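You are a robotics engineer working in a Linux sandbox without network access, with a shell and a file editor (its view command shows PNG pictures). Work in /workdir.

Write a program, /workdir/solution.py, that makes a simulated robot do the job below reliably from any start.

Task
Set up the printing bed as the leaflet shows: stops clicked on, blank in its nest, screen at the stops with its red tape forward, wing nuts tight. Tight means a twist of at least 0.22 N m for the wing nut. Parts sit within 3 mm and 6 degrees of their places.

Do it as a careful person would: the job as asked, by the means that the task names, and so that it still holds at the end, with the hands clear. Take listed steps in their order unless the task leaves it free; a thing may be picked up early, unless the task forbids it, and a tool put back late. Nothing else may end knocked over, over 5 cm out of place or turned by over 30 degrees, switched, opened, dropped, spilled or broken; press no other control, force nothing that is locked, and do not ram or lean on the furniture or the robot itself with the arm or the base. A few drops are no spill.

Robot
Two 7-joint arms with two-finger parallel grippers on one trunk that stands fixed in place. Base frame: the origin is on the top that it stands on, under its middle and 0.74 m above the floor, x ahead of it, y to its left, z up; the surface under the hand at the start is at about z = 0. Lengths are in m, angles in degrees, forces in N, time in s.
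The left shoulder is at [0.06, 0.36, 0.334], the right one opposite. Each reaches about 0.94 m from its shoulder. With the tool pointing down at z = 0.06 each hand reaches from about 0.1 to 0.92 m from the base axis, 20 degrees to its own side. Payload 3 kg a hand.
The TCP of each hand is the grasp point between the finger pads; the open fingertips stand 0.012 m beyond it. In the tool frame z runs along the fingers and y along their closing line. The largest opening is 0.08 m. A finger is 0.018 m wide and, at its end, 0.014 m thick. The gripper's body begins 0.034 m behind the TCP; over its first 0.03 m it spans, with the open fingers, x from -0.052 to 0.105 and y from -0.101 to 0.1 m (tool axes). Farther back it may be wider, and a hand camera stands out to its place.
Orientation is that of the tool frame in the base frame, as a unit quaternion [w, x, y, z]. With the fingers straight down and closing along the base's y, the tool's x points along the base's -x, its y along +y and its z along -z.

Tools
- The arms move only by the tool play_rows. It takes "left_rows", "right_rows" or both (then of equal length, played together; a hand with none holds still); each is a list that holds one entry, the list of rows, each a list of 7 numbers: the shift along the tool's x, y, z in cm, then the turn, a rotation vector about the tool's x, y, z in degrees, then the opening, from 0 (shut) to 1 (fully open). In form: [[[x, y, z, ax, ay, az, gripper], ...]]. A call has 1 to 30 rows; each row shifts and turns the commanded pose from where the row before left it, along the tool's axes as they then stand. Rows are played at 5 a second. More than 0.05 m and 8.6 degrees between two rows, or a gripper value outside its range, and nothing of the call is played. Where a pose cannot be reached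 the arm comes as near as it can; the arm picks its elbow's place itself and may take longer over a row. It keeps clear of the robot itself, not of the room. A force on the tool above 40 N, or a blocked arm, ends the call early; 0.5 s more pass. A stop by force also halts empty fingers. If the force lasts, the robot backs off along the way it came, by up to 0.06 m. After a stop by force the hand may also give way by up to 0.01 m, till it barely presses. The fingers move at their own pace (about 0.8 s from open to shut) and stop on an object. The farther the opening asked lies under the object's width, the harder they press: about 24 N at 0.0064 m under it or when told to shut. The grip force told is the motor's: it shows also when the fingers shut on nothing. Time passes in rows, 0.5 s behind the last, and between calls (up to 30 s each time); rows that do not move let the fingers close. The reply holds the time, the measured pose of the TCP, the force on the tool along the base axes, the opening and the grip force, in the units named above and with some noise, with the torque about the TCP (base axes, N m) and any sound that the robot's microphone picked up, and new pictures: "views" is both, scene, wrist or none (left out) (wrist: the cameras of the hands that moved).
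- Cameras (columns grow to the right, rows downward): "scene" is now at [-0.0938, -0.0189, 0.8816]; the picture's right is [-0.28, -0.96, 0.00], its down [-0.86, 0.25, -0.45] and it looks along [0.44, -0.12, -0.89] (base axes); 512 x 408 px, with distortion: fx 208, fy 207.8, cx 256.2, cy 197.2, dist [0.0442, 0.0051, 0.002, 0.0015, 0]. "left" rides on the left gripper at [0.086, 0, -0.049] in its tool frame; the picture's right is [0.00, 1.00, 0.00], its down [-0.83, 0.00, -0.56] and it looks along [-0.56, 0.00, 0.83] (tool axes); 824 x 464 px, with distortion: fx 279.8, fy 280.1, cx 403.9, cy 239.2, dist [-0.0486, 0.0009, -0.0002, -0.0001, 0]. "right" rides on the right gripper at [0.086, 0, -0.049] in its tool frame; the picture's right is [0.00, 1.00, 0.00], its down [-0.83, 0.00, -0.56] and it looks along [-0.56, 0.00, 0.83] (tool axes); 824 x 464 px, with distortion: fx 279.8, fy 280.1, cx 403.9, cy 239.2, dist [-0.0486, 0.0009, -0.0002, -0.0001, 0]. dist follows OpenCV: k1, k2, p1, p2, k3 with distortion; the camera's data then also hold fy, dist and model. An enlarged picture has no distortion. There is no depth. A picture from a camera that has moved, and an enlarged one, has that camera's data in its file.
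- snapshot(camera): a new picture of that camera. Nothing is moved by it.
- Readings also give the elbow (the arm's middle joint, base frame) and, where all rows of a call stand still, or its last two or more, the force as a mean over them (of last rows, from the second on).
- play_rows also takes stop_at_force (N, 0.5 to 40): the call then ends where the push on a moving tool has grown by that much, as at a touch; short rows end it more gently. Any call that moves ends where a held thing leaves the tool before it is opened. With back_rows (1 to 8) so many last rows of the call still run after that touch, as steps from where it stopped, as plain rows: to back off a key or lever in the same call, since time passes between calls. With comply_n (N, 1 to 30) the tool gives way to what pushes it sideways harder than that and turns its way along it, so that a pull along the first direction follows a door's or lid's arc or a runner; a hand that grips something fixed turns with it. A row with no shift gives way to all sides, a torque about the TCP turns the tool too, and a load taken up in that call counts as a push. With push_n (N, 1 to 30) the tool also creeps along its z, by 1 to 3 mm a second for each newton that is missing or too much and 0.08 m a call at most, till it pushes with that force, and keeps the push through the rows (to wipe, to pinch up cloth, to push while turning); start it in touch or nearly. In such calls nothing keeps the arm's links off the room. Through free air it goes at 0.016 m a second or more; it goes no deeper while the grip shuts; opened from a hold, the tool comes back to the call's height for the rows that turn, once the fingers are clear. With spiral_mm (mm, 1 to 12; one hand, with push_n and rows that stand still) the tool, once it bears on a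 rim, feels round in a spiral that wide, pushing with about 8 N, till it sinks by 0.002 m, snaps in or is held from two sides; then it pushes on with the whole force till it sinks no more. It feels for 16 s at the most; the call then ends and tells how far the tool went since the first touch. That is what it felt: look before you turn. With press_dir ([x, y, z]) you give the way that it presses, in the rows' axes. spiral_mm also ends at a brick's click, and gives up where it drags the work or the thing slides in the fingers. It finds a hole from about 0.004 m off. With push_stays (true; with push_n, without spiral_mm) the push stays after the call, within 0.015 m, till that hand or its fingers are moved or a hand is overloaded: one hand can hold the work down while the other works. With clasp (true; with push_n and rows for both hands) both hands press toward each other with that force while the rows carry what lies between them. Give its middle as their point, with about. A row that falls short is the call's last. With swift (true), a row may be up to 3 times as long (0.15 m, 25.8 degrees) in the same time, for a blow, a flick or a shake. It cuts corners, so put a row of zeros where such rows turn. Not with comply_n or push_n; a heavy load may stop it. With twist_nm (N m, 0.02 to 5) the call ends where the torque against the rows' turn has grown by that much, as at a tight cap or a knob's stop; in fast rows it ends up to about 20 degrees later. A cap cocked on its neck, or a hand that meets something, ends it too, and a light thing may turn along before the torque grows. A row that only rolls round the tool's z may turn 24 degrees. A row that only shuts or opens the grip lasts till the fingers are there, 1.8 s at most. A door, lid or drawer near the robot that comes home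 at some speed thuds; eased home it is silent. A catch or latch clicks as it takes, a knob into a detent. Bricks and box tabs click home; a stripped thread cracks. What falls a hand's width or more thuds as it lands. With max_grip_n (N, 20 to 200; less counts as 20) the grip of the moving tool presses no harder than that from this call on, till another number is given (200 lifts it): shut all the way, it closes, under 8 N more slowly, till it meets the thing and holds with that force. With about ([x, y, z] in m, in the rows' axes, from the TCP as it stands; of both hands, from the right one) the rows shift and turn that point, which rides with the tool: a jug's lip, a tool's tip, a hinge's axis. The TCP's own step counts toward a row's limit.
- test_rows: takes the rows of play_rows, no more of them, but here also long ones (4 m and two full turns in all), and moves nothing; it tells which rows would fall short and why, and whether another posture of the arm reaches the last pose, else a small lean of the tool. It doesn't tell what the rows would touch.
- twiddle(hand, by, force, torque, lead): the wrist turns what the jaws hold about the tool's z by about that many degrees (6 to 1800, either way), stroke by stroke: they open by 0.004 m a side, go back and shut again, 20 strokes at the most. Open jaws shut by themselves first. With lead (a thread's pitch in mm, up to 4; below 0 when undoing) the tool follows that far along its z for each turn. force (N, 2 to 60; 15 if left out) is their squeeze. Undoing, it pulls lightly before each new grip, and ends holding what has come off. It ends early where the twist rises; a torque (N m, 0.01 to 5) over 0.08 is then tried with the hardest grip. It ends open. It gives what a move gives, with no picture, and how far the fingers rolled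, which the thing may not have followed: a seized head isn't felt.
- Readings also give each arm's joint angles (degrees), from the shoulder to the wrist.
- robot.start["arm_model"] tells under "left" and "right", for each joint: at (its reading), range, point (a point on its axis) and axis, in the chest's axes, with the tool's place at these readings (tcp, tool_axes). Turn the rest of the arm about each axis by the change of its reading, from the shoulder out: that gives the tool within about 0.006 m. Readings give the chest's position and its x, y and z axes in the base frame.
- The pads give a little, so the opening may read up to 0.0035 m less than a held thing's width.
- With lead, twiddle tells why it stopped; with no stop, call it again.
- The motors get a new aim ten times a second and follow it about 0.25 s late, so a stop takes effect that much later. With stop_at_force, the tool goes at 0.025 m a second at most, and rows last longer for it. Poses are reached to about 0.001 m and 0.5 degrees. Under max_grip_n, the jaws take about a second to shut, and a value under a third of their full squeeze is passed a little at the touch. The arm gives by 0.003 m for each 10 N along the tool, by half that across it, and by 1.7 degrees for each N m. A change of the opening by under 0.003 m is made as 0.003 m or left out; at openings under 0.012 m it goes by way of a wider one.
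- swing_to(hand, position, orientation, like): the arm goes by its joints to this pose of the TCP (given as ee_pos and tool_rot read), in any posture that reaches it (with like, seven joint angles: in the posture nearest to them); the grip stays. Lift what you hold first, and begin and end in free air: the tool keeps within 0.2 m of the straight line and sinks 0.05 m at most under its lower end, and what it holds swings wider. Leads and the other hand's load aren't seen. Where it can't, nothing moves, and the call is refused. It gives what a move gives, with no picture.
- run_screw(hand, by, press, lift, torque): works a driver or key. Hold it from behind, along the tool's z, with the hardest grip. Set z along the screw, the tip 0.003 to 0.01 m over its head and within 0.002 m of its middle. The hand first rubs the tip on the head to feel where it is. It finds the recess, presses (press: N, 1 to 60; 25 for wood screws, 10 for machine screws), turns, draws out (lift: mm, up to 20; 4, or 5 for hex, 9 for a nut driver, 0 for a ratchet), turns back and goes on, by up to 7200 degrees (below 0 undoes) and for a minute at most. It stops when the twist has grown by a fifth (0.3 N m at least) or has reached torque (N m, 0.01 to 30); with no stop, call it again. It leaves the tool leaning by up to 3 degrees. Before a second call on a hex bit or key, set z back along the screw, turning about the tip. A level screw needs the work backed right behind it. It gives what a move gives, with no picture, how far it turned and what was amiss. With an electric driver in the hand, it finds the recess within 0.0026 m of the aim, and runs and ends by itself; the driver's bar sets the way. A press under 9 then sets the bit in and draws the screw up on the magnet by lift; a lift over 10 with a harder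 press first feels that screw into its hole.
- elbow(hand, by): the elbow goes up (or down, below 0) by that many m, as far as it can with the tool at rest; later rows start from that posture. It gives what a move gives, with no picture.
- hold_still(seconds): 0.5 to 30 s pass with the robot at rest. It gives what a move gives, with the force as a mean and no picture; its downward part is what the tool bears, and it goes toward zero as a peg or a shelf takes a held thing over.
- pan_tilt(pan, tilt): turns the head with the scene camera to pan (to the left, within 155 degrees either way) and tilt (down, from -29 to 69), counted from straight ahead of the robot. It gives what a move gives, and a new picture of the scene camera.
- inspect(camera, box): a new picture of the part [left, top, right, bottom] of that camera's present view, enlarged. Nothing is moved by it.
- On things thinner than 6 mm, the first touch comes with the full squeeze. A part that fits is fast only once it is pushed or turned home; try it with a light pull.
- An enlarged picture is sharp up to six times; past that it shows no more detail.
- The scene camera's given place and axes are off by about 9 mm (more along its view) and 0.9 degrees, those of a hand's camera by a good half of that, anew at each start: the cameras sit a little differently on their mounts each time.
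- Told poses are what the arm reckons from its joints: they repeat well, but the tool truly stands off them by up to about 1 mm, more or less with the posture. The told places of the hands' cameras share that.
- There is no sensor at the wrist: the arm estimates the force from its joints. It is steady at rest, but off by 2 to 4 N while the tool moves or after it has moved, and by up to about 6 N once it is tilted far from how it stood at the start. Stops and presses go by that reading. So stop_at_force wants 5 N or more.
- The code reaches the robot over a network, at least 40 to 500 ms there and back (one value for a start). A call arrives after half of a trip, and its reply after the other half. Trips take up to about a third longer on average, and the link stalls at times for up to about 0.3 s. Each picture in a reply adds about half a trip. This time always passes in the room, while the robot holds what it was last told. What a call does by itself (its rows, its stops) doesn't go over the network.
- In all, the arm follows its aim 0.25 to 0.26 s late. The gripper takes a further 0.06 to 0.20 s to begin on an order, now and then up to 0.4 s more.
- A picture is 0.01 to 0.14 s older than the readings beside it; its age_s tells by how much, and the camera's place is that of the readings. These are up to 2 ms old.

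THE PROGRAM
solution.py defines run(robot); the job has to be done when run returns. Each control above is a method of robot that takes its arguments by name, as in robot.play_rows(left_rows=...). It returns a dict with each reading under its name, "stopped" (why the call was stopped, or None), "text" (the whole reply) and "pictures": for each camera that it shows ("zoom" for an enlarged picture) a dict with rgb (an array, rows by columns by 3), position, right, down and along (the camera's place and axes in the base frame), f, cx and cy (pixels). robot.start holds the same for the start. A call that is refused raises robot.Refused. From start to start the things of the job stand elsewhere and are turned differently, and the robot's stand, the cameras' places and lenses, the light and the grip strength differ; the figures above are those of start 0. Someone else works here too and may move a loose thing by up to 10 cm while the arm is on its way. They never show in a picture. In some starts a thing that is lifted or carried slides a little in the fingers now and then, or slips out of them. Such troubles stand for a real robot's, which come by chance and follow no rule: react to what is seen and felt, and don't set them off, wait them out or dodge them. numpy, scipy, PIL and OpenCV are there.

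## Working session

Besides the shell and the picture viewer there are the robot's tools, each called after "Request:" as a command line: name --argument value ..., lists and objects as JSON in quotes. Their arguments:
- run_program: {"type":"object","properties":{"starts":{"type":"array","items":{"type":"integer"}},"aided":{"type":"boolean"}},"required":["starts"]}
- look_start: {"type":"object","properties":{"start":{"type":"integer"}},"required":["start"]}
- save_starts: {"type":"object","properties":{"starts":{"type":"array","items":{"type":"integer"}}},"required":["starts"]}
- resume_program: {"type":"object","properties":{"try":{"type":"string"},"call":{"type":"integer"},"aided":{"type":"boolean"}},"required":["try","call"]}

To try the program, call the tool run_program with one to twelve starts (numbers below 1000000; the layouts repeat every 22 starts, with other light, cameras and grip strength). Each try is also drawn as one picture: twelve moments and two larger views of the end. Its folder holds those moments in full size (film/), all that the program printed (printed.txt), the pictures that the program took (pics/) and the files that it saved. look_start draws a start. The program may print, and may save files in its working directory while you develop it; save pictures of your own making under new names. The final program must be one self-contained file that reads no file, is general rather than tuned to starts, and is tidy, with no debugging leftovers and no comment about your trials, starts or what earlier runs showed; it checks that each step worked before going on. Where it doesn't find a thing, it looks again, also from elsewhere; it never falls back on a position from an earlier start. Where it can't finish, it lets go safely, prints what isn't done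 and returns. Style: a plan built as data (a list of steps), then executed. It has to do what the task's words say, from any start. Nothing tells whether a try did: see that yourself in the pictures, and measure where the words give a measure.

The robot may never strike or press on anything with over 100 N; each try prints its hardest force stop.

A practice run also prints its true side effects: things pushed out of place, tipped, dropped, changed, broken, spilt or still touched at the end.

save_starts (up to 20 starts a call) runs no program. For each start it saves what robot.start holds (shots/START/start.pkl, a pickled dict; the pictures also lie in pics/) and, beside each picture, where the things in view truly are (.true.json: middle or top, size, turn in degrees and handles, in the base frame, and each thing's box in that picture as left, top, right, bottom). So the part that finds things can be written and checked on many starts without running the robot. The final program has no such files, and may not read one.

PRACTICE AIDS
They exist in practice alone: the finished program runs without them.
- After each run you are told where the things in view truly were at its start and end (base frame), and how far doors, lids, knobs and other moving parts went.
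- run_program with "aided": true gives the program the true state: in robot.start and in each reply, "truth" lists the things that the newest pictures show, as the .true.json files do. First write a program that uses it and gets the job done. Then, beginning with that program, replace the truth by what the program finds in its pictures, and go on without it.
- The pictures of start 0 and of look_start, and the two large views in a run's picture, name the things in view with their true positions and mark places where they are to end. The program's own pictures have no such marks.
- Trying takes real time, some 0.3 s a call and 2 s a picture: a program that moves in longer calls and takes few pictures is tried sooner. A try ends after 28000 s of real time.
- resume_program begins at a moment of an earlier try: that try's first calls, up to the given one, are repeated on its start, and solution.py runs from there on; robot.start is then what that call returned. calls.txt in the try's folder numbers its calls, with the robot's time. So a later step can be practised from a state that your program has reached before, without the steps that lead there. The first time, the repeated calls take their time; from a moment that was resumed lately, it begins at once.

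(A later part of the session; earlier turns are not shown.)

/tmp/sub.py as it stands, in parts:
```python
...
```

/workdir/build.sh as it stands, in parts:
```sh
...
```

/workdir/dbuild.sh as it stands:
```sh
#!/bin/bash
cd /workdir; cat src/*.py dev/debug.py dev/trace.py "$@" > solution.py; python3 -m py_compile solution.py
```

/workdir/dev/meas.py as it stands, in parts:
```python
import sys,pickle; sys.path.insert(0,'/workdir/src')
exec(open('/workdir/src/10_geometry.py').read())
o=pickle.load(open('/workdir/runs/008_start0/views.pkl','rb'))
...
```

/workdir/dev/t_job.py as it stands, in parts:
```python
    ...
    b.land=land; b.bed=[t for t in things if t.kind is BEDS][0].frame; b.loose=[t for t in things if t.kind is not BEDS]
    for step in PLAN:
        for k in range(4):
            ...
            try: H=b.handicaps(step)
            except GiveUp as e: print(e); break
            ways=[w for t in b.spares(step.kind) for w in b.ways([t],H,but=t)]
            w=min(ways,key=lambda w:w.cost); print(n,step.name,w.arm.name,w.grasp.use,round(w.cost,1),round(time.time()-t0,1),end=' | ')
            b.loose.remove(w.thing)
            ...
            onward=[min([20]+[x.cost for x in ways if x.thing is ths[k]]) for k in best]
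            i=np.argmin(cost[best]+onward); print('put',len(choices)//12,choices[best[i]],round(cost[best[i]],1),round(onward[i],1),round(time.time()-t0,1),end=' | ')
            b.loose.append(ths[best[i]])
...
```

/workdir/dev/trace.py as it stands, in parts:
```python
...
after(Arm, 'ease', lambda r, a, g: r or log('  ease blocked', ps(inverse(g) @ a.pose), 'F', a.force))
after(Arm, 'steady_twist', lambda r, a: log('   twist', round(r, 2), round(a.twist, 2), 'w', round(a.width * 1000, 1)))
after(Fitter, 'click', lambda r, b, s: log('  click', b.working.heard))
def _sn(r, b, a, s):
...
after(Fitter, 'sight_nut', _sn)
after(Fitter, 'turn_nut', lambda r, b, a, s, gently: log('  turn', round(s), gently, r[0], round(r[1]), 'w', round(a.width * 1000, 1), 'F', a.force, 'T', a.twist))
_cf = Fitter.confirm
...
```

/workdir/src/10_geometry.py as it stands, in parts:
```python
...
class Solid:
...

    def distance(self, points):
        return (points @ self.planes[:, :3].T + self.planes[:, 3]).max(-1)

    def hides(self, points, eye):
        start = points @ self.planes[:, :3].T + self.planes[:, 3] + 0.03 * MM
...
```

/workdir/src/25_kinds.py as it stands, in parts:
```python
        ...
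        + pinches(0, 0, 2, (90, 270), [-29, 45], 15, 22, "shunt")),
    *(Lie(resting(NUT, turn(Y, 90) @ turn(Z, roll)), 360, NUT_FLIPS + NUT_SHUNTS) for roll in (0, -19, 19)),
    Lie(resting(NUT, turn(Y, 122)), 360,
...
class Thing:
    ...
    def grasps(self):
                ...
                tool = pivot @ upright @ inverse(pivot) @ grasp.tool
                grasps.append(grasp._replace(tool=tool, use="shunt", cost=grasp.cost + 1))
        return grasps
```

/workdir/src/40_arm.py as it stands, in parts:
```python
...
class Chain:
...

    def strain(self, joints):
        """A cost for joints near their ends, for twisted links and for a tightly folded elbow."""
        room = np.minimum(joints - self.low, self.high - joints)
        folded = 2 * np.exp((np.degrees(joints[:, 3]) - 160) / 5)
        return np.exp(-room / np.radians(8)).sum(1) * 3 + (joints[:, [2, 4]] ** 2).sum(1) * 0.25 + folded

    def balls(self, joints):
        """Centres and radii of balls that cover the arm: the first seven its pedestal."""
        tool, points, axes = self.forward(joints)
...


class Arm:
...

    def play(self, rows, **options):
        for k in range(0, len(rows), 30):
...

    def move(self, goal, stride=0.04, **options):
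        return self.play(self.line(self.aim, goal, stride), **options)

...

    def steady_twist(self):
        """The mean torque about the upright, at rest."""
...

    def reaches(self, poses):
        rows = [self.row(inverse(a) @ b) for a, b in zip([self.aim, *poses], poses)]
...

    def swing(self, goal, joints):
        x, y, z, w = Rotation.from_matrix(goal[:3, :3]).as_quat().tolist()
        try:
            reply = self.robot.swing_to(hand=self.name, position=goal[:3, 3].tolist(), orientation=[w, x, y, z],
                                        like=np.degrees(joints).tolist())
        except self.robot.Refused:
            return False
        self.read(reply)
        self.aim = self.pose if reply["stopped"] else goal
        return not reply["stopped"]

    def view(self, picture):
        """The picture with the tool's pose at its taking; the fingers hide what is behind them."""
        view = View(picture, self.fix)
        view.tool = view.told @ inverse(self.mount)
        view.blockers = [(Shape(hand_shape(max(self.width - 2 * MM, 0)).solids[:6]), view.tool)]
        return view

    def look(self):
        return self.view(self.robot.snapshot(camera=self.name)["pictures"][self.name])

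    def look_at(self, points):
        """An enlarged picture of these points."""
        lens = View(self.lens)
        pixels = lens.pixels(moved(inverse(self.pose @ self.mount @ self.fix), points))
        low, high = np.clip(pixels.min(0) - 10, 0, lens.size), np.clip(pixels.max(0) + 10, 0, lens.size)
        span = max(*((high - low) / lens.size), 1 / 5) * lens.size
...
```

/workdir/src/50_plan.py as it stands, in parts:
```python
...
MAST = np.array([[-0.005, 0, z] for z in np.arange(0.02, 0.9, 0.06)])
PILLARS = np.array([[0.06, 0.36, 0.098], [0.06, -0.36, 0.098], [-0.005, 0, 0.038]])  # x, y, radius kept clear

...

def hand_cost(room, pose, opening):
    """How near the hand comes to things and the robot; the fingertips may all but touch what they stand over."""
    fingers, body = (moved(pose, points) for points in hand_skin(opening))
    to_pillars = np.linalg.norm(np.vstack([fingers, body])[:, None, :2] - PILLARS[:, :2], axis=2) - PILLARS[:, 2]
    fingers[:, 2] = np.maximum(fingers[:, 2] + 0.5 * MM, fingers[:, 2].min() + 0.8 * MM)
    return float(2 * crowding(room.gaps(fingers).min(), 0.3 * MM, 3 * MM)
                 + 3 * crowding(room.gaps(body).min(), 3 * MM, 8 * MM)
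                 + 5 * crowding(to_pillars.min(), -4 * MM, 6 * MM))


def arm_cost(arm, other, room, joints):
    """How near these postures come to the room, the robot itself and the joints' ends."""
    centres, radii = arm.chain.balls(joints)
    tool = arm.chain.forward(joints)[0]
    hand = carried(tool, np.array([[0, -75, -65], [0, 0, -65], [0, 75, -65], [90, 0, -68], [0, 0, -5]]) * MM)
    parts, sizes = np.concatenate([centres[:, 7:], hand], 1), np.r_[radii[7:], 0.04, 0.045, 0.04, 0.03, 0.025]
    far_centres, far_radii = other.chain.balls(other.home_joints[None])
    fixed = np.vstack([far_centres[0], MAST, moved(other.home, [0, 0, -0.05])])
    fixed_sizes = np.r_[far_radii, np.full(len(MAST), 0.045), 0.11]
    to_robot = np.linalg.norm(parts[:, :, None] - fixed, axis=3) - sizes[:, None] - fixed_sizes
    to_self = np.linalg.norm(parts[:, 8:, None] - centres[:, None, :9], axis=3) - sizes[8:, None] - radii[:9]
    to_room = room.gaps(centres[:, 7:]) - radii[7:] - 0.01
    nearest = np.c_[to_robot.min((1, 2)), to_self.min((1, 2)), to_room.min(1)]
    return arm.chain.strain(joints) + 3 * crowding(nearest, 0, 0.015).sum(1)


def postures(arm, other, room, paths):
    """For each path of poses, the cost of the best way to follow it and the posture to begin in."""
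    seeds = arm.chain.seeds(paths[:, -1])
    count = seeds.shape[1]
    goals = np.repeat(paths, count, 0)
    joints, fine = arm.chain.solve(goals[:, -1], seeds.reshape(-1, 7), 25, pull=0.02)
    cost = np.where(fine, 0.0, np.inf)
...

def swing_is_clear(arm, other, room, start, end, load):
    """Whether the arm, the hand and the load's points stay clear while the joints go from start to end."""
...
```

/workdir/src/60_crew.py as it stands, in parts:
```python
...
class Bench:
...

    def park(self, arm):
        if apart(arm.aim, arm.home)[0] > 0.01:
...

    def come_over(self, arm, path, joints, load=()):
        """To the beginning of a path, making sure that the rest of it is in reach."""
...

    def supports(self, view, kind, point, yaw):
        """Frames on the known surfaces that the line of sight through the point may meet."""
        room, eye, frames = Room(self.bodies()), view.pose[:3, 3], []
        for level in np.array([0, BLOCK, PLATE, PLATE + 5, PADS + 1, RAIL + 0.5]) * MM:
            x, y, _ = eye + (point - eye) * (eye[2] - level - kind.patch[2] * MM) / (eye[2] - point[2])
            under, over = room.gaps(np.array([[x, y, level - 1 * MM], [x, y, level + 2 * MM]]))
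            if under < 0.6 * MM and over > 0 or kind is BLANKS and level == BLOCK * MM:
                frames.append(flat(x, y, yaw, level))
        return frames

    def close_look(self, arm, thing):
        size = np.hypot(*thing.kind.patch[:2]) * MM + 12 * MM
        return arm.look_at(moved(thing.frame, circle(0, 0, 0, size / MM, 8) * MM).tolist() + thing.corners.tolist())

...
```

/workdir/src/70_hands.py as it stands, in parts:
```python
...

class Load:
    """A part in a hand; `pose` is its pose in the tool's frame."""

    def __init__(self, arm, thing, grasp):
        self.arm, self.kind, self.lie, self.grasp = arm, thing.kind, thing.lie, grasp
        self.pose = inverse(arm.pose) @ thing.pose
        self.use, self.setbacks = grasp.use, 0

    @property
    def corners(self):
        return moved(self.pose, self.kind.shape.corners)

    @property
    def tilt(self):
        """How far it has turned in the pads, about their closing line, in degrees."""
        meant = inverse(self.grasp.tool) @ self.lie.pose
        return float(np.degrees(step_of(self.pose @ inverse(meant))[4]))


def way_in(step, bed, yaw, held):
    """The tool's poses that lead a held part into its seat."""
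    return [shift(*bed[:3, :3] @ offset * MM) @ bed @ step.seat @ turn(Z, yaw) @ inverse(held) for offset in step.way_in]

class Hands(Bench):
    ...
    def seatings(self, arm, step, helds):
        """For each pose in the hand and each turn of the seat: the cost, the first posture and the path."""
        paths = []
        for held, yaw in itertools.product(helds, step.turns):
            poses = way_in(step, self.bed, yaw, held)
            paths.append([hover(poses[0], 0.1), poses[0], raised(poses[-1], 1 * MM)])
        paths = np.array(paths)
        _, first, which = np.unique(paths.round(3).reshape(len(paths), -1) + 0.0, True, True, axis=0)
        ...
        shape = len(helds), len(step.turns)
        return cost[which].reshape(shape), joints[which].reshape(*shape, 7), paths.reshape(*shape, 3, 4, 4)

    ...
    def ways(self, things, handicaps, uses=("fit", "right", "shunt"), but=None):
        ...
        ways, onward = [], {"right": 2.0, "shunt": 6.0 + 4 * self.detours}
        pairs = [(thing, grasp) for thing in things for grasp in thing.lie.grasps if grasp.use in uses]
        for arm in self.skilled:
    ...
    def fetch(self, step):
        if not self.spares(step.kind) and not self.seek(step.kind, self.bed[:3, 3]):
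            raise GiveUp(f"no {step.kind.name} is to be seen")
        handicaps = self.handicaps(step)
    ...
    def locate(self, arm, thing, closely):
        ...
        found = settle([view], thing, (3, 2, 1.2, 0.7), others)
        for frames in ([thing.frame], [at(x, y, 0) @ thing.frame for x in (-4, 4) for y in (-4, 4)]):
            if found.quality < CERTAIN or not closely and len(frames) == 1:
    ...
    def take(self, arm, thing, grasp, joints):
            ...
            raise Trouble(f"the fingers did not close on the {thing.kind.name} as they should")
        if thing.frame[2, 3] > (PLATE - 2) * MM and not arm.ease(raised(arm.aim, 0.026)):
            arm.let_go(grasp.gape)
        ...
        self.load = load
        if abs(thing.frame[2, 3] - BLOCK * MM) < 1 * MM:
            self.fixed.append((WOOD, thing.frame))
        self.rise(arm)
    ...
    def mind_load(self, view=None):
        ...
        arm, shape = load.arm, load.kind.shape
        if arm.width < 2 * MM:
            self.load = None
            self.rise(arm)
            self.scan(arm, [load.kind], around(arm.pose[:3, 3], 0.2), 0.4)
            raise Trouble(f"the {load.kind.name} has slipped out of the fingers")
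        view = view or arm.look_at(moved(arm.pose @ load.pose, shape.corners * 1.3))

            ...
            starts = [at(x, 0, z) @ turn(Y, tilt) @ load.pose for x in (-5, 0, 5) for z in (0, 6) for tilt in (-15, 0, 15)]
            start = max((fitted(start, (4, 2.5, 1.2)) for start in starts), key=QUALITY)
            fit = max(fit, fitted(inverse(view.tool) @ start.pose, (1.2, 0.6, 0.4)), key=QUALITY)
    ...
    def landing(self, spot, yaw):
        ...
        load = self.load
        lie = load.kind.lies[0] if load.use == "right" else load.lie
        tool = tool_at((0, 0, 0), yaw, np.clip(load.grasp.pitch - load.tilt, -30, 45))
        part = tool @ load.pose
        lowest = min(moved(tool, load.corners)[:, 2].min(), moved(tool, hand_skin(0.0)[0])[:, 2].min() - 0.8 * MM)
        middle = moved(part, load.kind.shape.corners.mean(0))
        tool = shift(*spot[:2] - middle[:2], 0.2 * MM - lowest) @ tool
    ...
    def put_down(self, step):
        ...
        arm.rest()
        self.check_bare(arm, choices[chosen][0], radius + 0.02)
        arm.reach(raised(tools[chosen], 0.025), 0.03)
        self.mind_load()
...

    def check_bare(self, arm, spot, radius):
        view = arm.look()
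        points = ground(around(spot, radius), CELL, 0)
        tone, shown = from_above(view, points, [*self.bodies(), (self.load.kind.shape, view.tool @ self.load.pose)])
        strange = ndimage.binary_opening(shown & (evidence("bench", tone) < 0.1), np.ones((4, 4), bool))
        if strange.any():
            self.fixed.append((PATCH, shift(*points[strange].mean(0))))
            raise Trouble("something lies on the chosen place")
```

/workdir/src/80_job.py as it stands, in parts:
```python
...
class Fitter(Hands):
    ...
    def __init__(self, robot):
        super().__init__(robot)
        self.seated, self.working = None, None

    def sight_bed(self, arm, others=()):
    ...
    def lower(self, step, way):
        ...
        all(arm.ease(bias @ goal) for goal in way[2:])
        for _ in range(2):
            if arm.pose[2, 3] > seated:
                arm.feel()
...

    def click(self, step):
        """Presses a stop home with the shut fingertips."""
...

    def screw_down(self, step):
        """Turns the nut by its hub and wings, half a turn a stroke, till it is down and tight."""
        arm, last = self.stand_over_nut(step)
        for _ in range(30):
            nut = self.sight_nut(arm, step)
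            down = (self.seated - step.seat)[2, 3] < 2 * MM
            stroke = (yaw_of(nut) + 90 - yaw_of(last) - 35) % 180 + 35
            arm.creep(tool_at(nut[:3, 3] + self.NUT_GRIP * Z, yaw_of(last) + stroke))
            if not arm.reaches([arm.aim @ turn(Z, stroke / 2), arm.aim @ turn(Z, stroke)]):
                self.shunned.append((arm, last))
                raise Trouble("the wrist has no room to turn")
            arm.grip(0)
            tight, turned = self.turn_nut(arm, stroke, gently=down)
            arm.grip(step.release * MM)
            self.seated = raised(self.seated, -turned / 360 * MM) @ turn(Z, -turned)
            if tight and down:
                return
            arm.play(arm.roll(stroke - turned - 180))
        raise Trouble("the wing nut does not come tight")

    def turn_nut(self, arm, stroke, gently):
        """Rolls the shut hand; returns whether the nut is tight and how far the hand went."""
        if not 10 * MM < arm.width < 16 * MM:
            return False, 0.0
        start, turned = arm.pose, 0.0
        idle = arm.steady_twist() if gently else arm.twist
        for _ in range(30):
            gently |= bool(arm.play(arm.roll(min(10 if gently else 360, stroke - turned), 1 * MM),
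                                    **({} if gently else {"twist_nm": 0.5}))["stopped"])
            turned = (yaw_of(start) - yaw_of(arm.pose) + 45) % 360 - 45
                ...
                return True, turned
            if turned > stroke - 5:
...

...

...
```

```bash
cd /workdir && cat > /tmp/e2.py <<'EOF'
exec(open('/tmp/sub.py').read())
sub('src/10_geometry.py','''    def distance(self, points):
        return (points @ self.planes[:, :3].T + self.planes[:, 3]).max(-1)

''','')
sub('src/10_geometry.py','''    def distance(self, points):
        return np.min([s.distance(points) for s in self.solids], 0)

''','')
# ---- arm
between('src/40_arm.py','    def strain(','    def balls(','''    def strain(self, joints):
        """A cost for joints near their ends, for twisted links and for a tightly folded elbow."""
        room = np.minimum(joints - self.low, self.high - joints)
        twisted = 0.25 * (joints[:, [2, 4]] ** 2).sum(1) + 4 * (np.abs(joints[:, 4]) > np.radians(105))
        folded = 2 * np.exp((np.degrees(joints[:, 3]) - 160) / 5)
        return 3 * np.exp(-room / np.radians(8)).sum(1) + twisted + folded

''')
between('src/40_arm.py','    def play(','    def move(','''    def follow(self, reply, aim):
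        """Takes in the reply to a move toward this aim."""
        self.read(reply)
        self.aim = self.pose if reply["stopped"] else aim
        if "left the tool" in (reply["stopped"] or ""):
            raise Trouble(f"the {self.name} hand has lost its hold")
        return reply

    def play(self, rows, **options):
        for k in range(0, len(rows), 30):
            aim = self.aim
            for row in rows[k:k + 30]:
                aim = aim @ nudge(np.r_[np.array(row[:3]) / 100, np.radians(row[3:6])])
            reply = self.robot.play_rows(**{f"{self.name}_rows": [rows[k:k + 30]]}, views="none", **options)
            if self.follow(reply, aim)["stopped"]:
                break
        return reply

''')
between('src/40_arm.py','    def steady_twist(','    def reaches(','')
between('src/40_arm.py','    def swing(','    def view(','''    def swing(self, goal, joints):
        """One swing by the joints; returns whether the robot took it on."""
        x, y, z, w = Rotation.from_matrix(goal[:3, :3]).as_quat().tolist()
        try:
            reply = self.robot.swing_to(hand=self.name, position=goal[:3, 3].tolist(), orientation=[w, x, y, z],
                                        like=np.degrees(joints).tolist())
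        except self.robot.Refused:
            return False
        if self.follow(reply, goal)["stopped"]:
            raise Trouble(f"the {self.name} arm was stopped on its way")
        return True

    def glide(self, start, end, goal=None):
        """Goes from one posture to another, in swings so short that the robot picks no way round of its own."""
        tools = self.chain.forward(np.linspace(start, end, 13))[0]
        goal, points = tools[-1] if goal is None else goal, tools[:, :3, 3]
        stray = np.linalg.norm(points - np.linspace(points[0], points[-1], 13), axis=1).max()
        sink = points[[0, -1], 2].min() - points[:, 2].min()
        if stray < 0.15 and sink < 0.04 and self.swing(goal, end):
            return
        if np.abs(end - start).max() < np.radians(20):
            return self.reach(goal)
        self.glide(start, (start + end) / 2)
        self.glide((start + end) / 2, end, goal)

''')
# ---- plan
sub('src/50_plan.py',"[[0.06, 0.36, 0.098], [0.06, -0.36, 0.098], [-0.005, 0, 0.038]]","[[0.06, 0.36, 0.103], [0.06, -0.36, 0.103], [-0.005, 0, 0.036]]")
between('src/50_plan.py','def hand_cost(','def postures(','''def hand_cost(room, pose, opening):
    """How near the hand comes to things and the robot; the fingertips may all but touch what they stand over."""
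    fingers, body = (moved(pose, points) for points in hand_skin(opening))
    points = np.vstack([pose[:3, 3], fingers, body])
    to_pillars = np.linalg.norm(points[:, None, :2] - PILLARS[:, :2], axis=2) - PILLARS[:, 2]
    to_pillars[0] -= 25 * MM
    fingers[:, 2] = np.maximum(fingers[:, 2] + 0.5 * MM, fingers[:, 2].min() + 0.8 * MM)
    return float(2 * crowding(room.gaps(fingers).min(), 0.3 * MM, 3 * MM)
                 + 3 * crowding(room.gaps(body).min(), 3 * MM, 8 * MM)
                 + 5 * crowding(to_pillars.min(), -1 * MM, 6 * MM))


def arm_gaps(arm, other, room, joints):
    """How far these postures stay beyond a safe distance from the rest of the robot, the arm itself and the room."""
    centres, radii = arm.chain.balls(joints)
    tool = arm.chain.forward(joints)[0]
    hand = carried(tool, np.array([[0, -75, -65], [0, 0, -65], [0, 75, -65], [90, 0, -68], [0, 0, -5]]) * MM)
    parts, sizes = np.concatenate([centres[:, 7:], hand], 1), np.r_[radii[7:], 0.04, 0.045, 0.04, 0.03, 0.025]
    far_centres, far_radii = other.chain.balls(other.home_joints[None])
    fixed = np.vstack([far_centres[0], MAST, moved(other.home, [0, 0, -0.05])])
    fixed_sizes = np.r_[far_radii[:7], far_radii[7:] + 0.03, np.full(len(MAST), 0.045), 0.14]
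    to_robot = np.linalg.norm(parts[:, :, None] - fixed, axis=3) - sizes[:, None] - fixed_sizes
    to_self = np.linalg.norm(parts[:, 8:, None] - centres[:, None, :9], axis=3) - sizes[8:, None] - radii[:9]
    to_room = room.gaps(centres[:, 7:]) - radii[7:] - np.r_[[0.04] * 6, [0.01] * 5]
    return np.c_[to_robot.min((1, 2)), to_self.min((1, 2)), to_room.min(1)]


def arm_cost(arm, other, room, joints):
    return arm.chain.strain(joints) + 3 * crowding(arm_gaps(arm, other, room, joints), 0, 0.015).sum(1)


''')
between('src/50_plan.py','def swing_is_clear(',None,'''def route(arm, other, room, end, load):
    """The postures to pass from the present one to the end, so that the arm, the hand and the load stay clear."""
    points = np.vstack([hand_skin(0.08)[1][::7], [0, 0, 0.012], *load])

    def gaps(joints):
        to_room = room.gaps(carried(arm.chain.forward(joints)[0], points)).min() - 0.02
        return np.r_[arm_gaps(arm, other, room, joints).min(0), to_room]

    def shortfall(stops):
        return max((least - gaps(np.linspace(a, b, 22))).max() for a, b in zip(stops, stops[1:]))

    ends = np.array([arm.joints, end])
    least, highs = np.minimum(gaps(ends), 0) - 1 * MM, arm.chain.forward(ends)[0]
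    highs[:, 2, 3] = np.maximum(highs[:, 2, 3], 0.4)
    (up, over), home = arm.chain.solve(highs, ends, 15)[0], arm.home_joints
    aside = (home + ends.sum(0)) / 3 + np.random.default_rng(0).normal(0, 0.5, (60, 7))
    vias = [[], [up], [over], [home], [up, over], [up, home], [home, over], [up, home, over]]
    vias += [[joints] for joints in np.clip(aside, arm.chain.low + 0.1, arm.chain.high - 0.1)]
    routes = [[arm.joints, *via, end] for via in vias]
    best = next((stops for stops in routes if shortfall(stops) <= 0), None) or min(routes, key=shortfall)
    if shortfall(best) > 0.012:
        raise Trouble(f"the {arm.name} arm finds no clear way")
    return best
''')
# ---- crew
between('src/60_crew.py','    def park(','    def come_over(','''    def go(self, arm, pose, joints, load=()):
        """Out of the work, and through free air to a pose."""
        self.rise(arm)
        stops = route(arm, self.other(arm), self.room(), joints, load)
        for start, end in zip(stops, stops[1:]):
            arm.glide(start, end, pose if end is stops[-1] else None)

    def park(self, arm):
        if apart(arm.aim, arm.home)[0] > 0.01:
            self.go(arm, arm.home, arm.home_joints)

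    def travel(self, arm, pose, joints, load=()):
        self.park(self.other(arm))
        self.go(arm, pose, joints, load)

''')
between('src/60_crew.py','    def supports(','    def close_look(','''    def supports(self, view, kind, point, yaw):
        """Frames on the known surfaces that would bear a thing which shows at the point."""
        room, eye, frames = Room(self.bodies()), view.pose[:3, 3], []
        feet = np.array([[a * kind.patch[0], b * kind.patch[1], 0] for a in (0, -1, 1) for b in (0, -1, 1)]) * MM
        for level in (0, BLOCK, PLATE, PLATE + 5, PADS + 1, RAIL + 0.5, RAIL + 10.7):
            x, y, _ = eye + (point - eye) * (eye[2] - (level + kind.patch[2]) * MM) / (eye[2] - point[2])
            frame = flat(x, y, yaw, level * MM)
            under, over = room.gaps(moved(frame, [feet - 1 * MM * Z, feet + 2 * MM * Z]))
            if ((under < 0.6 * MM) & (over > 0)).any() or kind is BLANKS and level == BLOCK:
                frames.append(frame)
        return frames

''')
sub('src/60_crew.py','''        return arm.look_at(moved(thing.frame, circle(0, 0, 0, size / MM, 8) * MM).tolist() + thing.corners.tolist())''',
'''        return arm.look_at(np.vstack([moved(thing.base, circle(0, 0, 0, size, 8)), thing.corners]))''')
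# ---- hands
sub('src/70_hands.py',"for grasp in thing.lie.grasps if grasp.use in uses]","for grasp in thing.grasps() if grasp.use in uses]")
sub('src/70_hands.py','''        if not self.spares(step.kind) and not self.seek(step.kind, self.bed[:3, 3]):
            raise GiveUp''','''        if len(self.places(step.kind)) < step.kind.number:
            self.seek(step.kind, self.bed[:3, 3])
        if not self.spares(step.kind):
            raise GiveUp''')
sub('src/70_hands.py','''([thing.frame], [at(x, y, 0) @ thing.frame for x in (-4, 4) for y in (-4, 4)])''','''([thing.base], [at(x, y, 0) @ thing.base for x in (-4, 4) for y in (-4, 4)])''')
sub('src/70_hands.py',"if thing.frame[2, 3] > (PLATE - 2) * MM and not","if thing.base[2, 3] > (PLATE - 2) * MM and not")
sub('src/70_hands.py','''        if abs(thing.frame[2, 3] - BLOCK * MM) < 1 * MM:
            self.fixed.append((WOOD, thing.frame))''','''        if thing.kind is BLANKS and abs(thing.base[2, 3] - BLOCK * MM) < 1 * MM:
            self.fixed.append((WOOD, thing.base))''')
sub('src/70_hands.py','''        if arm.width < 2 * MM:
            self.load = None
            self.rise(arm)
            self.scan(arm, [load.kind], around(arm.pose[:3, 3], 0.2), 0.4)
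            raise Trouble(f"the {load.kind.name} has slipped out of the fingers")
''','''        if load.is_lost():
            raise Trouble(f"the {load.kind.name} has slipped out of the fingers")
''')
sub('src/70_hands.py','''            start = max((fitted(start, (4, 2.5, 1.2)) for start in starts), key=QUALITY)''','''            start = max((fitted(start, (4, 2.5, 1.2)) for start in [*starts, load.meant]), key=QUALITY)''')
between('src/70_hands.py','class Load:','def way_in(','''class Load:
    """A part in a hand; `pose` is its pose in the tool's frame, and `meant` the one that the grasp was to give."""

    def __init__(self, arm, thing, grasp):
        self.arm, self.kind, self.grasp = arm, thing.kind, grasp
        self.pose, self.meant = inverse(arm.pose) @ thing.pose, inverse(grasp.tool) @ thing.lie.pose
        self.use, self.setbacks = grasp.use, 0

    @property
    def corners(self):
        return moved(self.pose, self.kind.shape.corners)

    @property
    def tilt(self):
        """How far it has turned in the pads, about their closing line, in degrees."""
        return float(np.degrees(step_of(self.pose @ inverse(self.meant))[4]))

    def is_lost(self):
        return self.arm.width < 2 * MM


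''')
sub('src/70_hands.py','''        lie = load.kind.lies[0] if load.use == "right" else load.lie
''','')
sub('src/70_hands.py','''        part = tool @ load.pose
''','''        part = tool @ load.pose
        lie = min(load.kind.lies, key=lambda lie: round(abs(abs(lie.pose[2, 2] + 0.1) - abs(part[2, 2] + 0.1)), 3))
''')
between('src/70_hands.py','    def check_bare(',None,'''    def check_bare(self, arm, spot, radius):
        view, corners = arm.look(), self.load.corners / MM
        held = Shape([box(*np.c_[corners.min(0) - 8, corners.max(0) + 8].ravel()), box(*[-30, 30] * 3)])
        points = ground(around(spot, radius), CELL, 0)
        tone, shown = from_above(view, points, self.bodies())
        shown &= ~view.blocked(points.reshape(-1, 3), [(held, view.tool)]).reshape(shown.shape)
        strange = ndimage.binary_opening(shown & (evidence("bench", tone) < 0.1), np.ones((4, 4), bool))
        if strange.any():
            self.fixed.append((PATCH, shift(*points[strange].mean(0))))
            raise Trouble("something lies on the chosen place")
''')
sub('src/70_hands.py','''        self.check_bare(arm, choices[chosen][0], radius + 0.02)
''','''        if load.setbacks < 6:
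            self.check_bare(arm, choices[chosen][0], radius + 0.02)
''')
sub('src/70_hands.py','''            paths.append([hover(poses[0], 0.1), poses[0], raised(poses[-1], 1 * MM)])
''','''            aside = shift(*1.5 * (poses[0] @ held - poses[0])[:2, 3])
            paths.append([aside @ hover(poses[0], 0.1), hover(poses[0], 0.1), poses[0], raised(poses[-1], 1 * MM)])
''')
sub('src/70_hands.py',"paths.reshape(*shape, 3, 4, 4)","paths.reshape(*shape, -1, 4, 4)")
sub('src/70_hands.py','''the cost, the first posture and the path."""
''','''the cost, the first posture and the path.

        The path begins where the part leaves the camera a view of the bed.
        """
''')
# ---- job
sub('src/80_job.py','''        for _ in range(2):
            arm.reach(raised(way_in(''','''        if apart(arm.aim, paths[chosen, 1])[0] > 0.02:
            arm.reach(paths[chosen, 1])
        for _ in range(2):
            arm.reach(raised(way_in(''')
sub('src/80_job.py','''    def click(self, step):''','''    def retrieve(self, step):
        """Looks for a part that has left the fingers; right over its seat it may have fallen in."""
        load, self.load = self.load, None
        arm, part = load.arm, inverse(self.bed) @ load.arm.pose @ load.pose
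        offset = (part - step.seat)[:3, 3] / MM
        if np.hypot(*offset[:2]) < 3 and offset[2] < step.way_in[1][2] + 1:
            self.seated, self.working = part, arm
            return arm.grip(step.release * MM)
        arm.grip(load.grasp.gape)
        self.rise(arm)
        self.scan(arm, [load.kind], around(arm.pose[:3, 3], 0.25), 0.2)
        if len(self.places(load.kind)) < load.kind.number:
            self.seek(load.kind, arm.pose[:3, 3])

    def click(self, step):''')
between('src/80_job.py','    def screw_down(','    def confirm(','''    def screw_down(self, step):
        """Turns the nut by its hub and wings, half a turn a stroke, till it is down and tight."""
        arm, last = self.stand_over_nut(step)
        idle = [0.0]
        for _ in range(30):
            nut = self.sight_nut(arm, step)
            down = (self.seated - step.seat)[2, 3] < 2 * MM
            stroke = (yaw_of(nut) + 90 - yaw_of(last) - 35) % 180 + 35
            arm.creep(tool_at(nut[:3, 3] + self.NUT_GRIP * Z, yaw_of(last) + stroke))
            if not arm.reaches([arm.aim @ turn(Z, stroke / 2), arm.aim @ turn(Z, stroke)]):
                self.shunned.append((arm, last))
                raise Trouble("the wrist has no room to turn")
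            try:
                tight, turned = self.turn_nut(arm, stroke, down, np.median(idle))
                idle += [] if down or tight else [arm.twist]
            finally:
                arm.grip(step.release * MM)
            self.seated = raised(self.seated, -turned / 360 * MM) @ turn(Z, -turned)
            if tight and down:
                return
            arm.play(arm.roll(stroke - turned - 180))
        raise Trouble("the wing nut does not come tight")

    def turn_nut(self, arm, stroke, gently, idle):
        """Shuts the hand and rolls it; returns whether the nut is tight and how far the hand went.

        It is tight when the torque stays well above the idle one, or when the wings wedge the jaws apart.
        """
        arm.grip(0)
        if not 10 * MM < arm.width < 16 * MM:
            return False, 0.0
        start, turned, twists = arm.pose, 0.0, [0.0]
        for _ in range(30):
            gently |= bool(arm.play(arm.roll(min(10 if gently else 360, stroke - turned), 1 * MM),
                                    **({} if gently else {"twist_nm": 0.5}))["stopped"])
            turned = (yaw_of(start) - yaw_of(arm.pose) + 45) % 360 - 45
            twists.append(arm.twist - idle)
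            if np.mean(twists[-2:]) > self.TIGHT or arm.width > 16.5 * MM:
                return True, turned
            if turned > stroke - 5:
                break
        return False, turned

''')
sub('src/80_job.py','''                    self.fetch(step)
''','''                    self.fetch(step)
                elif self.load.is_lost():
                    self.retrieve(step)
''')
sub('src/80_job.py','''            except Trouble as trouble:
                print(f"{step.name}: {trouble}")
                if self.load:
                    self.load.setbacks += 1
''','''            except (Trouble, self.refusal) as trouble:
                print(f"{step.name}: {trouble}")
                if self.load:
                    self.load.setbacks += 1
                    self.load.arm.rest(1.0)
''')
sub('src/80_job.py','''        self.seated, self.working = None, None
''','''        self.seated, self.working, self.refusal = None, None, robot.Refused
''')
EOF
python3 /tmp/e2.py && ./build.sh && python3 - <<'EOF'
exec(open('/workdir/dev/load.py').read())
for k in PARTS:
    for l in k.lies: print(k.name, l.pose[:3,3]*1000, l.pose[2,:3], len(l.grasps))
EOF
```

```text
screen [ 0.  0. 10.] [0. 0. 1.] 12
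blank [0.  0.  2.5] [0. 0. 1.] 12
strap [0. 0. 5.] [0. 0. 1.] 18
strap [ 0.  0. 12.] [-1.  0.  0.] 12
stop [ 0.  0. 10.] [0. 0. 1.] 72
stop [0. 0. 9.] [-1.  0.  0.] 40
wing nut [0. 0. 0.] [0. 0. 1.] 12
wing nut [-10.3   0.    7.5] [-1.  0.  0.] 59
wing nut [-10.3     0.      7.526] [-0.946 -0.326  0.   ] 59
wing nut [-10.3     0.      7.526] [-0.946  0.326  0.   ] 59
wing nut [-7.251  0.    12.719] [-0.848  0.    -0.53 ] 62
wing nut [-0.   0.  20.6] [-0.  0. -1.] 60
```

```bash
cd /workdir && cat > /tmp/e3.py <<'EOF'
exec(open('/tmp/sub.py').read())
sub('src/70_hands.py','''        lie = min(load.kind.lies, key=lambda lie: round(abs(abs(lie.pose[2, 2] + 0.1) - abs(part[2, 2] + 0.1)), 3))
''','')
sub('src/70_hands.py','''        tool = tool_at((0, 0, 0), yaw, np.clip(''','''        lie = load.kind.lies[0] if load.use == "right" else load.lie
        tool = tool_at((0, 0, 0), yaw, np.clip(''')
sub('src/70_hands.py',"self.arm, self.kind, self.grasp = arm, thing.kind, grasp","self.arm, self.kind, self.lie, self.grasp = arm, thing.kind, thing.lie, grasp")
sub('dev/trace.py',"""after(Arm, 'steady_twist', lambda r, a: log('   twist', round(r, 2), round(a.twist, 2), 'w', round(a.width * 1000, 1)))
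""","""_tw = []
after(Arm, 'play', lambda r, a, rows, **k: _tw.append((a.twist, round(a.width * 1000, 1))))
""")
sub('dev/trace.py',"""lambda r, b, a, s, gently: log('  turn', round(s), gently, r[0], round(r[1]), 'w', round(a.width * 1000, 1), 'F', a.force, 'T', a.twist))""",
"""lambda r, b, a, s, gently, idle: log('  turn', round(s), gently, r[0], round(r[1]), 'idle', round(idle, 2), 'F', a.force, _tw[-(9 if r[0] else 1):]), lambda *a: _tw.clear())
after(Fitter, 'retrieve', lambda r, b, s: log('RETRIEVED', b.seated is not None, *[th(t) for t in b.spares(s.kind)], tru(s.kind.name)))
_route = route
def route(arm, other, room, end, load):
    r = _route(arm, other, room, end, load)
    if len(r) > 2: log(' route via', *[np.degrees(j).round().astype(int) for j in r[1:-1]])
    return r""")
sub('dev/trace.py',"""q{f.quality:.2f} n{f.count}\"""","""q{f.quality:.2f} b{f.bared:.2f}\"""")
sub('dev/trace.py',"""{fr(t.frame)} q{t.quality:.2f}\"""","""{fr(t.frame)} q{t.quality:.2f}\" + (f" lean{angle_between(t.frame[:3,2], Z):.0f}" if t.frame[2,2] < 0.9999 else '')""")
EOF
python3 /tmp/e3.py && ./build.sh && cat > dev/t_rec.py <<'EOF'
# offline recognition on a run's zoom pictures: t_rec.py RUN kindname x y call...
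exec(open('/workdir/dev/load.py').read())
run,kn,x,y=sys.argv[1:5]; kind=[k for k in PARTS if k.name.endswith(kn)][0]
n=int(run.split('start')[1]); P=np.array([float(x),float(y),0])*MM
tr=open(f'/workdir/runs/{run}/trace.txt').read()
import re
fix={}
for m in re.finditer(r'camera (\w+) True \[([^\]]*)\] \[([^\]]*)\]',tr):
    fix[m.group(1)]=nudge(np.r_[np.array(m.group(2).split(),float)*MM,np.radians(np.array(m.group(3).split(),float))])
lo,hi=int(sys.argv[5]),int(sys.argv[6]); ims=[]
for f in sorted(glob.glob(f'/workdir/runs/{run}/pics/*zoom*.json')):
    c=int(f.split('/')[-1][:3])
    if not lo<=c<=hi: continue
    p=loadpic(f[:-5]); best=None
    for a in fix:
        v=View(p,fix[a])
        if not v.inside(v.project(P),40): continue
        t0=time.time(); t=recognise(v,kind,[shift(*P)])
        if best is None or t.quality>best[0].quality: best=t,v,time.time()-t0
    if best:
        t,v,dt=best
        print(c,[l is t.lie for l in kind.lies].index(True),t.frame[:3,3]*1000,round(yaw_of(t.frame)),'lean',round(angle_between(t.frame[:3,2],Z)),'q',round(t.quality,2),'dist',round(np.linalg.norm(v.pose[:3,3]-P),2),round(dt,1))
        ims.append(overlay(v,[(kind.shape,t.pose)],crop=150))
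if ims: sheet(ims[:15],5)
EOF
ls runs/025_start7/pics | sed -n '1,5p'; ls runs/025_start7/pics | wc -l; grep -n "recognise wing" runs/025_start7/trace.txt | cut -c1-100 | tail -20; grep -n "camera " runs/025_start7/trace.txt
```

```text
000_left.json
000_left.png
000_right.json
000_right.png
000_scene.json
1066
896:[1561.7 #1322]   recognise wing nut/1(223.5,-301.5,0.0 y31.8) q0.25
898:[1566.6 #1326]   recognise wing nut/1(220.2,-298.7,0.0 y30.8) q0.55
903:[1574.2 #1331]   recognise wing nut/1(220.8,-297.1,0.0 y30.4) q0.41
904:[1574.2 #1331]   recognise wing nut/1(221.3,-297.8,0.0 y31.6) q0.41
906:[1577.8 #1333]   recognise wing nut/1(220.8,-298.0,0.0 y26.5) q0.36
907:[1577.8 #1333]   recognise wing nut/1(220.8,-298.0,0.0 y26.5) q0.36
908:[1582.2 #1336]   recognise wing nut/1(220.9,-297.0,0.0 y30.1) q0.40
909:[1582.2 #1337]   recognise wing nut/1(61.3,-277.0,0.0 y-91.5) q0.13
914:[1589.5 #1342]   recognise wing nut/1(223.0,-299.4,0.0 y32.2) q0.35
915:[1589.5 #1343]   recognise wing nut/1(414.2,-837.9,0.0 y-56.5) q0.18
916:[1589.5 #1344]   recognise wing nut/1(370.8,-837.3,0.0 y4.5) q0.27
917:[1589.5 #1345]   recognise wing nut/0(1.5,75.8,0.0 y89.1) q0.14
918:[1589.5 #1346]   recognise wing nut/0(69.7,-281.3,0.0 y138.1) q0.22
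919:[1589.5 #1347]   recognise wing nut/1(631.9,-590.1,0.0 y73.0) q0.12
921:[1595.7 #1351]   recognise wing nut/1(223.0,-300.6,0.0 y90.2) q0.27
923:[1600.5 #1355]   recognise wing nut/1(220.2,-299.0,0.0 y30.8) q0.53
927:[1607.7 #1359]   recognise wing nut/1(220.6,-296.6,0.0 y31.1) q0.58
929:[1610.0 #1361]   recognise wing nut/1(220.9,-297.9,0.0 y30.5) q0.40
930:[1610.0 #1361]   recognise wing nut/1(220.9,-297.9,0.0 y30.5) q0.40
931:[1614.7 #1364]   recognise wing nut/1(220.4,-296.8,0.0 y30.7) q0.48
10:[  32.1 #18] camera right True [ 3.92 -1.4   1.11] [-0.32  0.64 -0.29] (416.2,-177.2,0.0 y-74.6)
18:[  58.4 #34] camera left True [ 1.31 -4.57  2.45] [ 0.09 -0.14  0.14] (416.3,-176.5,0.0 y-75.0)
```

```bash
cd /workdir && python3 dev/t_rec.py 025_start7 nut 222 -299 630 665
```

```text
(no output)
```

View /tmp/m.png

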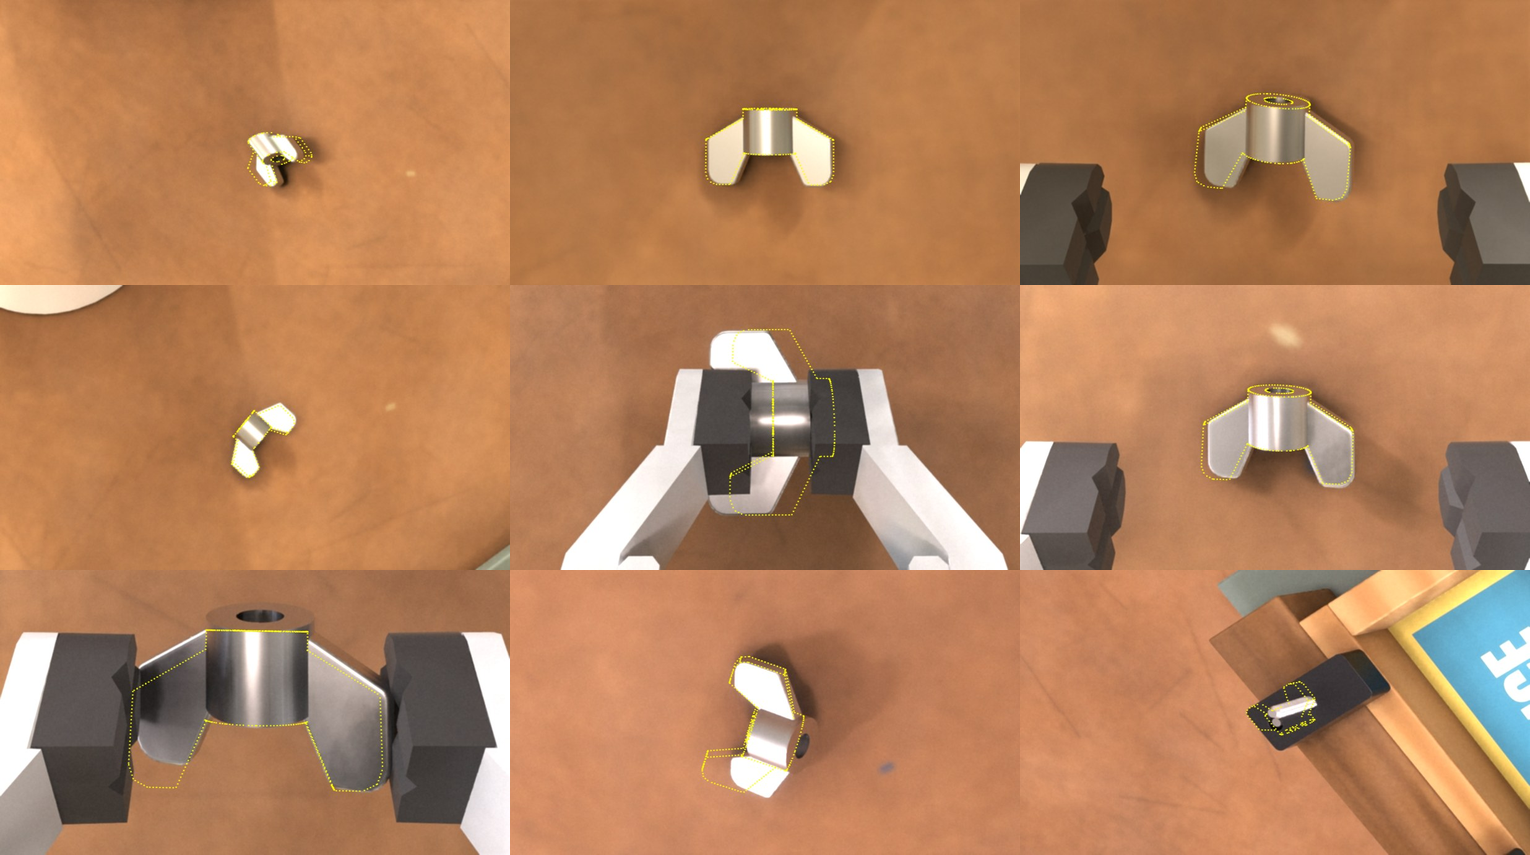

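```bash
cd /workdir && ls runs/025_start7/pics | tail -8; cat runs/025_start7/pics/$(ls runs/025_start7/pics | grep json | tail -3 | head -1)
```

```text
993_zoom.json
993_zoom.png
994_zoom.json
994_zoom.png
997_right.json
997_right.png
998_zoom.json
998_zoom.png
{"position": [0.2885, 0.103, 0.458], "right": [0.0022, 1.0, 0.0012], "down": [0.9772, -0.0024, 0.2123], "along": [0.2123, 0.0006, -0.9772], "f": 1010.1, "cx": 1728.0, "cy": -274.3, "age_s": 0.034}
```

```bash
cd /workdir && sed -i "s/c=int(f.split('\/')\[-1\]\[:3\])/c=int(f.split('\/')[-1].split('_')[0])/" dev/t_rec.py && python3 dev/t_rec.py 025_start7 nut 222 -299 1315 1400
```

```text
1316 3 [ 220.819 -297.033    0.   ] 30 lean 0 q 0.47 dist 0.2 1.8
1318 1 [ 219.584 -295.256    0.278] 32 lean 16 q 0.56 dist 0.2 1.9
1323 1 [ 216.738 -304.906    0.292] 31 lean 16 q 0.59 dist 0.47 0.7
1333 3 [ 223.384 -296.639    0.   ] 30 lean 0 q 0.54 dist 0.61 0.7
1338 3 [ 220.237 -298.968    0.   ] 31 lean 0 q 0.6 dist 0.49 0.3
1343 3 [ 220.915 -297.379   -0.034] 32 lean 3 q 0.55 dist 0.2 1.8
1345 3 [ 220.854 -296.985    0.   ] 30 lean 0 q 0.47 dist 0.2 1.8
1350 2 [ 215.499 -302.964    1.338] 30 lean 35 q 0.59 dist 0.47 0.8
1359 3 [ 223.683 -296.268    0.   ] 31 lean 0 q 0.54 dist 0.61 0.7
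1363 3 [ 220.125 -298.793    0.   ] 31 lean 0 q 0.6 dist 0.49 0.3
1368 3 [ 221.037 -297.349   -0.033] 32 lean 3 q 0.55 dist 0.2 1.8
1370 3 [ 222.128 -296.15     0.   ] 31 lean 0 q 0.55 dist 0.12 2.7
1373 3 [ 219.643 -302.512    1.691] 32 lean 6 q 0.48 dist 0.22 1.8
1378 2 [ 215.612 -303.205    1.332] 30 lean 35 q 0.56 dist 0.47 0.8
1387 3 [ 223.391 -296.249    0.   ] 30 lean 0 q 0.54 dist 0.61 0.7
1391 3 [ 219.843 -298.574    0.   ] 31 lean 0 q 0.6 dist 0.49 0.3
1397 3 [ 220.576 -297.044    0.   ] 31 lean 0 q 0.46 dist 0.25 1.4
1399 3 [ 220.249 -297.573    0.   ] 30 lean 0 q 0.5 dist 0.15 1.8
```

View /tmp/m.png

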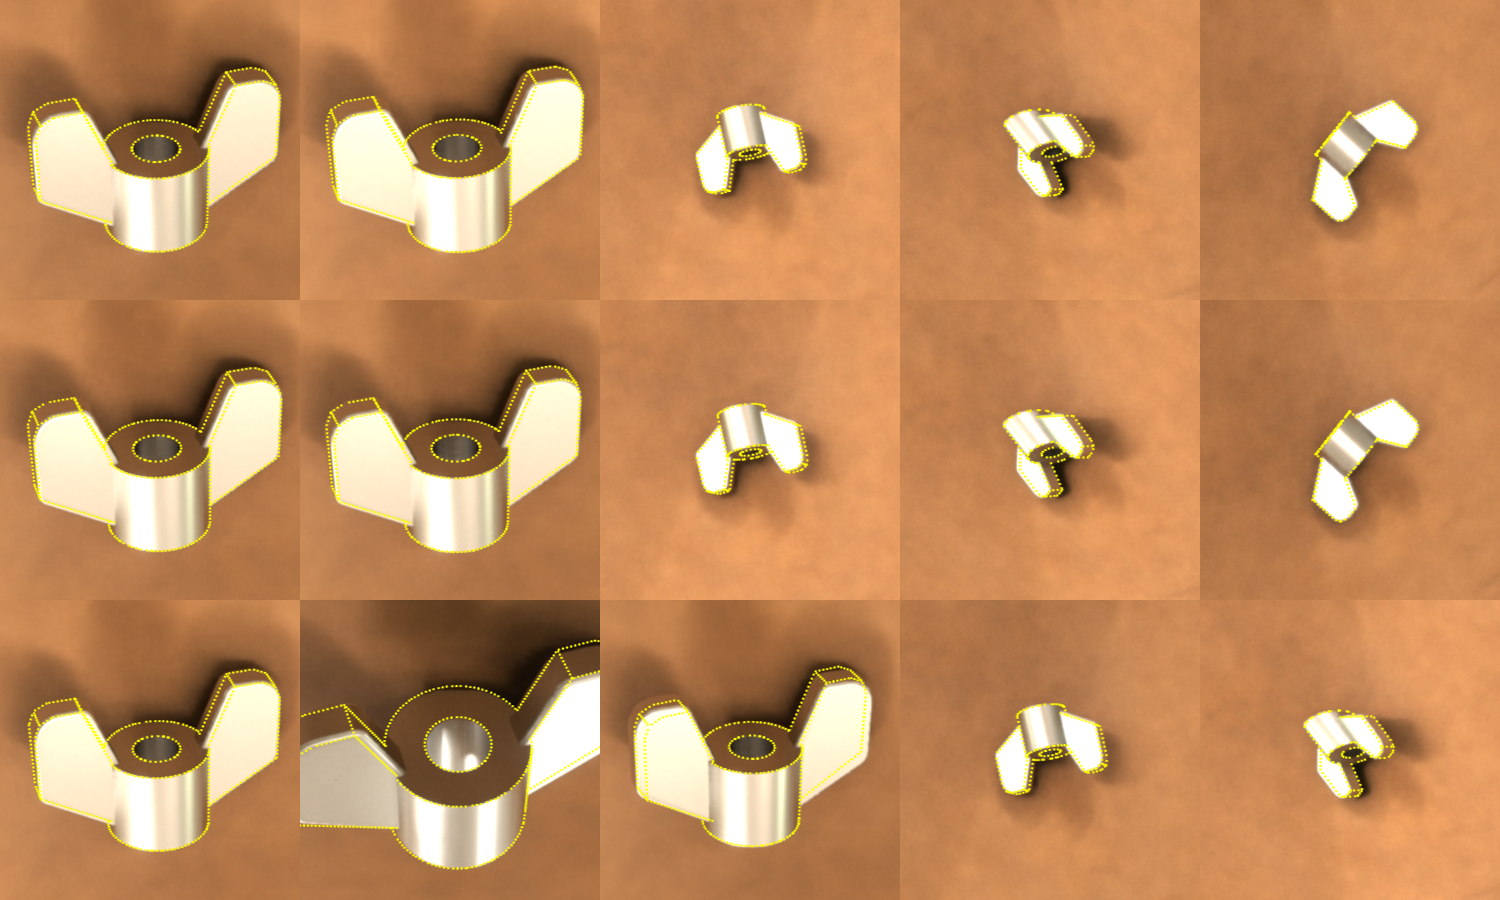

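```bash
cd /workdir && cat > /tmp/e4.py <<'EOF'
exec(open('/tmp/sub.py').read())
sub('src/25_kinds.py',"for roll in (0, -19, 19)","for roll in (0, -16, 16)")
sub('src/25_kinds.py','''                grasps.append(grasp._replace(tool=tool, use="shunt", cost=grasp.cost + 1))
''','''                use = "shunt" if grasp.use == "fit" else grasp.use
                grasps.append(grasp._replace(tool=tool, use=use, cost=grasp.cost + 1))
''')
sub('dev/t_job.py',"print(n,step.name,w.arm.name,w.grasp.use,round(w.cost,1),round(time.time()-t0,1),end=' | ')","print(step.name[:1]+step.name.split()[-1][:4] if k==0 else '',w.arm.name[0],w.grasp.use[0],round(w.cost,1),end=' ')")
sub('dev/t_job.py',"print('put',len(choices)//12,choices[best[i]],round(cost[best[i]],1),round(onward[i],1),round(time.time()-t0,1),end=' | ')","print('put',round(cost[best[i]],1),end='')")
sub('dev/t_job.py',"        print()\n","        print('|',end=' ')\n")
sub('dev/t_job.py',"    for step in PLAN:","    print('\\n',n,end=': ')\n    for step in PLAN:")
sub('dev/t_job.py',"print(e); break","print('GIVEUP',end=' '); break")
EOF
python3 /tmp/e4.py && ./build.sh && export OMP_NUM_THREADS=1 OPENBLAS_NUM_THREADS=1 && (timeout 560 python3 dev/t_job.py 0 1 2 3 4 5 6 7 8 9 10 > /tmp/j1.txt 2>&1 & timeout 560 python3 dev/t_job.py 11 12 13 14 15 16 17 18 19 20 21 > /tmp/j2.txt 2>&1; wait); cat /tmp/j1.txt /tmp/j2.txt
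```

```text
Traceback (most recent call last):
  File "/workdir/dev/t_job.py", line 5, in <module>
    T=truth(n); rb=Fake(n); b=Fitter(rb); b.skilled=b.arms
                              ~~~~~~^^^^
  File "/workdir/src/80_job.py", line 13, in __init__
    self.seated, self.working, self.refusal = None, None, robot.Refused
                                                          ^^^^^^^^^^^^^
AttributeError: 'Fake' object has no attribute 'Refused'
Traceback (most recent call last):
  File "/workdir/dev/t_job.py", line 5, in <module>
    T=truth(n); rb=Fake(n); b=Fitter(rb); b.skilled=b.arms
                              ~~~~~~^^^^
  File "/workdir/src/80_job.py", line 13, in __init__
    self.seated, self.working, self.refusal = None, None, robot.Refused
                                                          ^^^^^^^^^^^^^
AttributeError: 'Fake' object has no attribute 'Refused'
```

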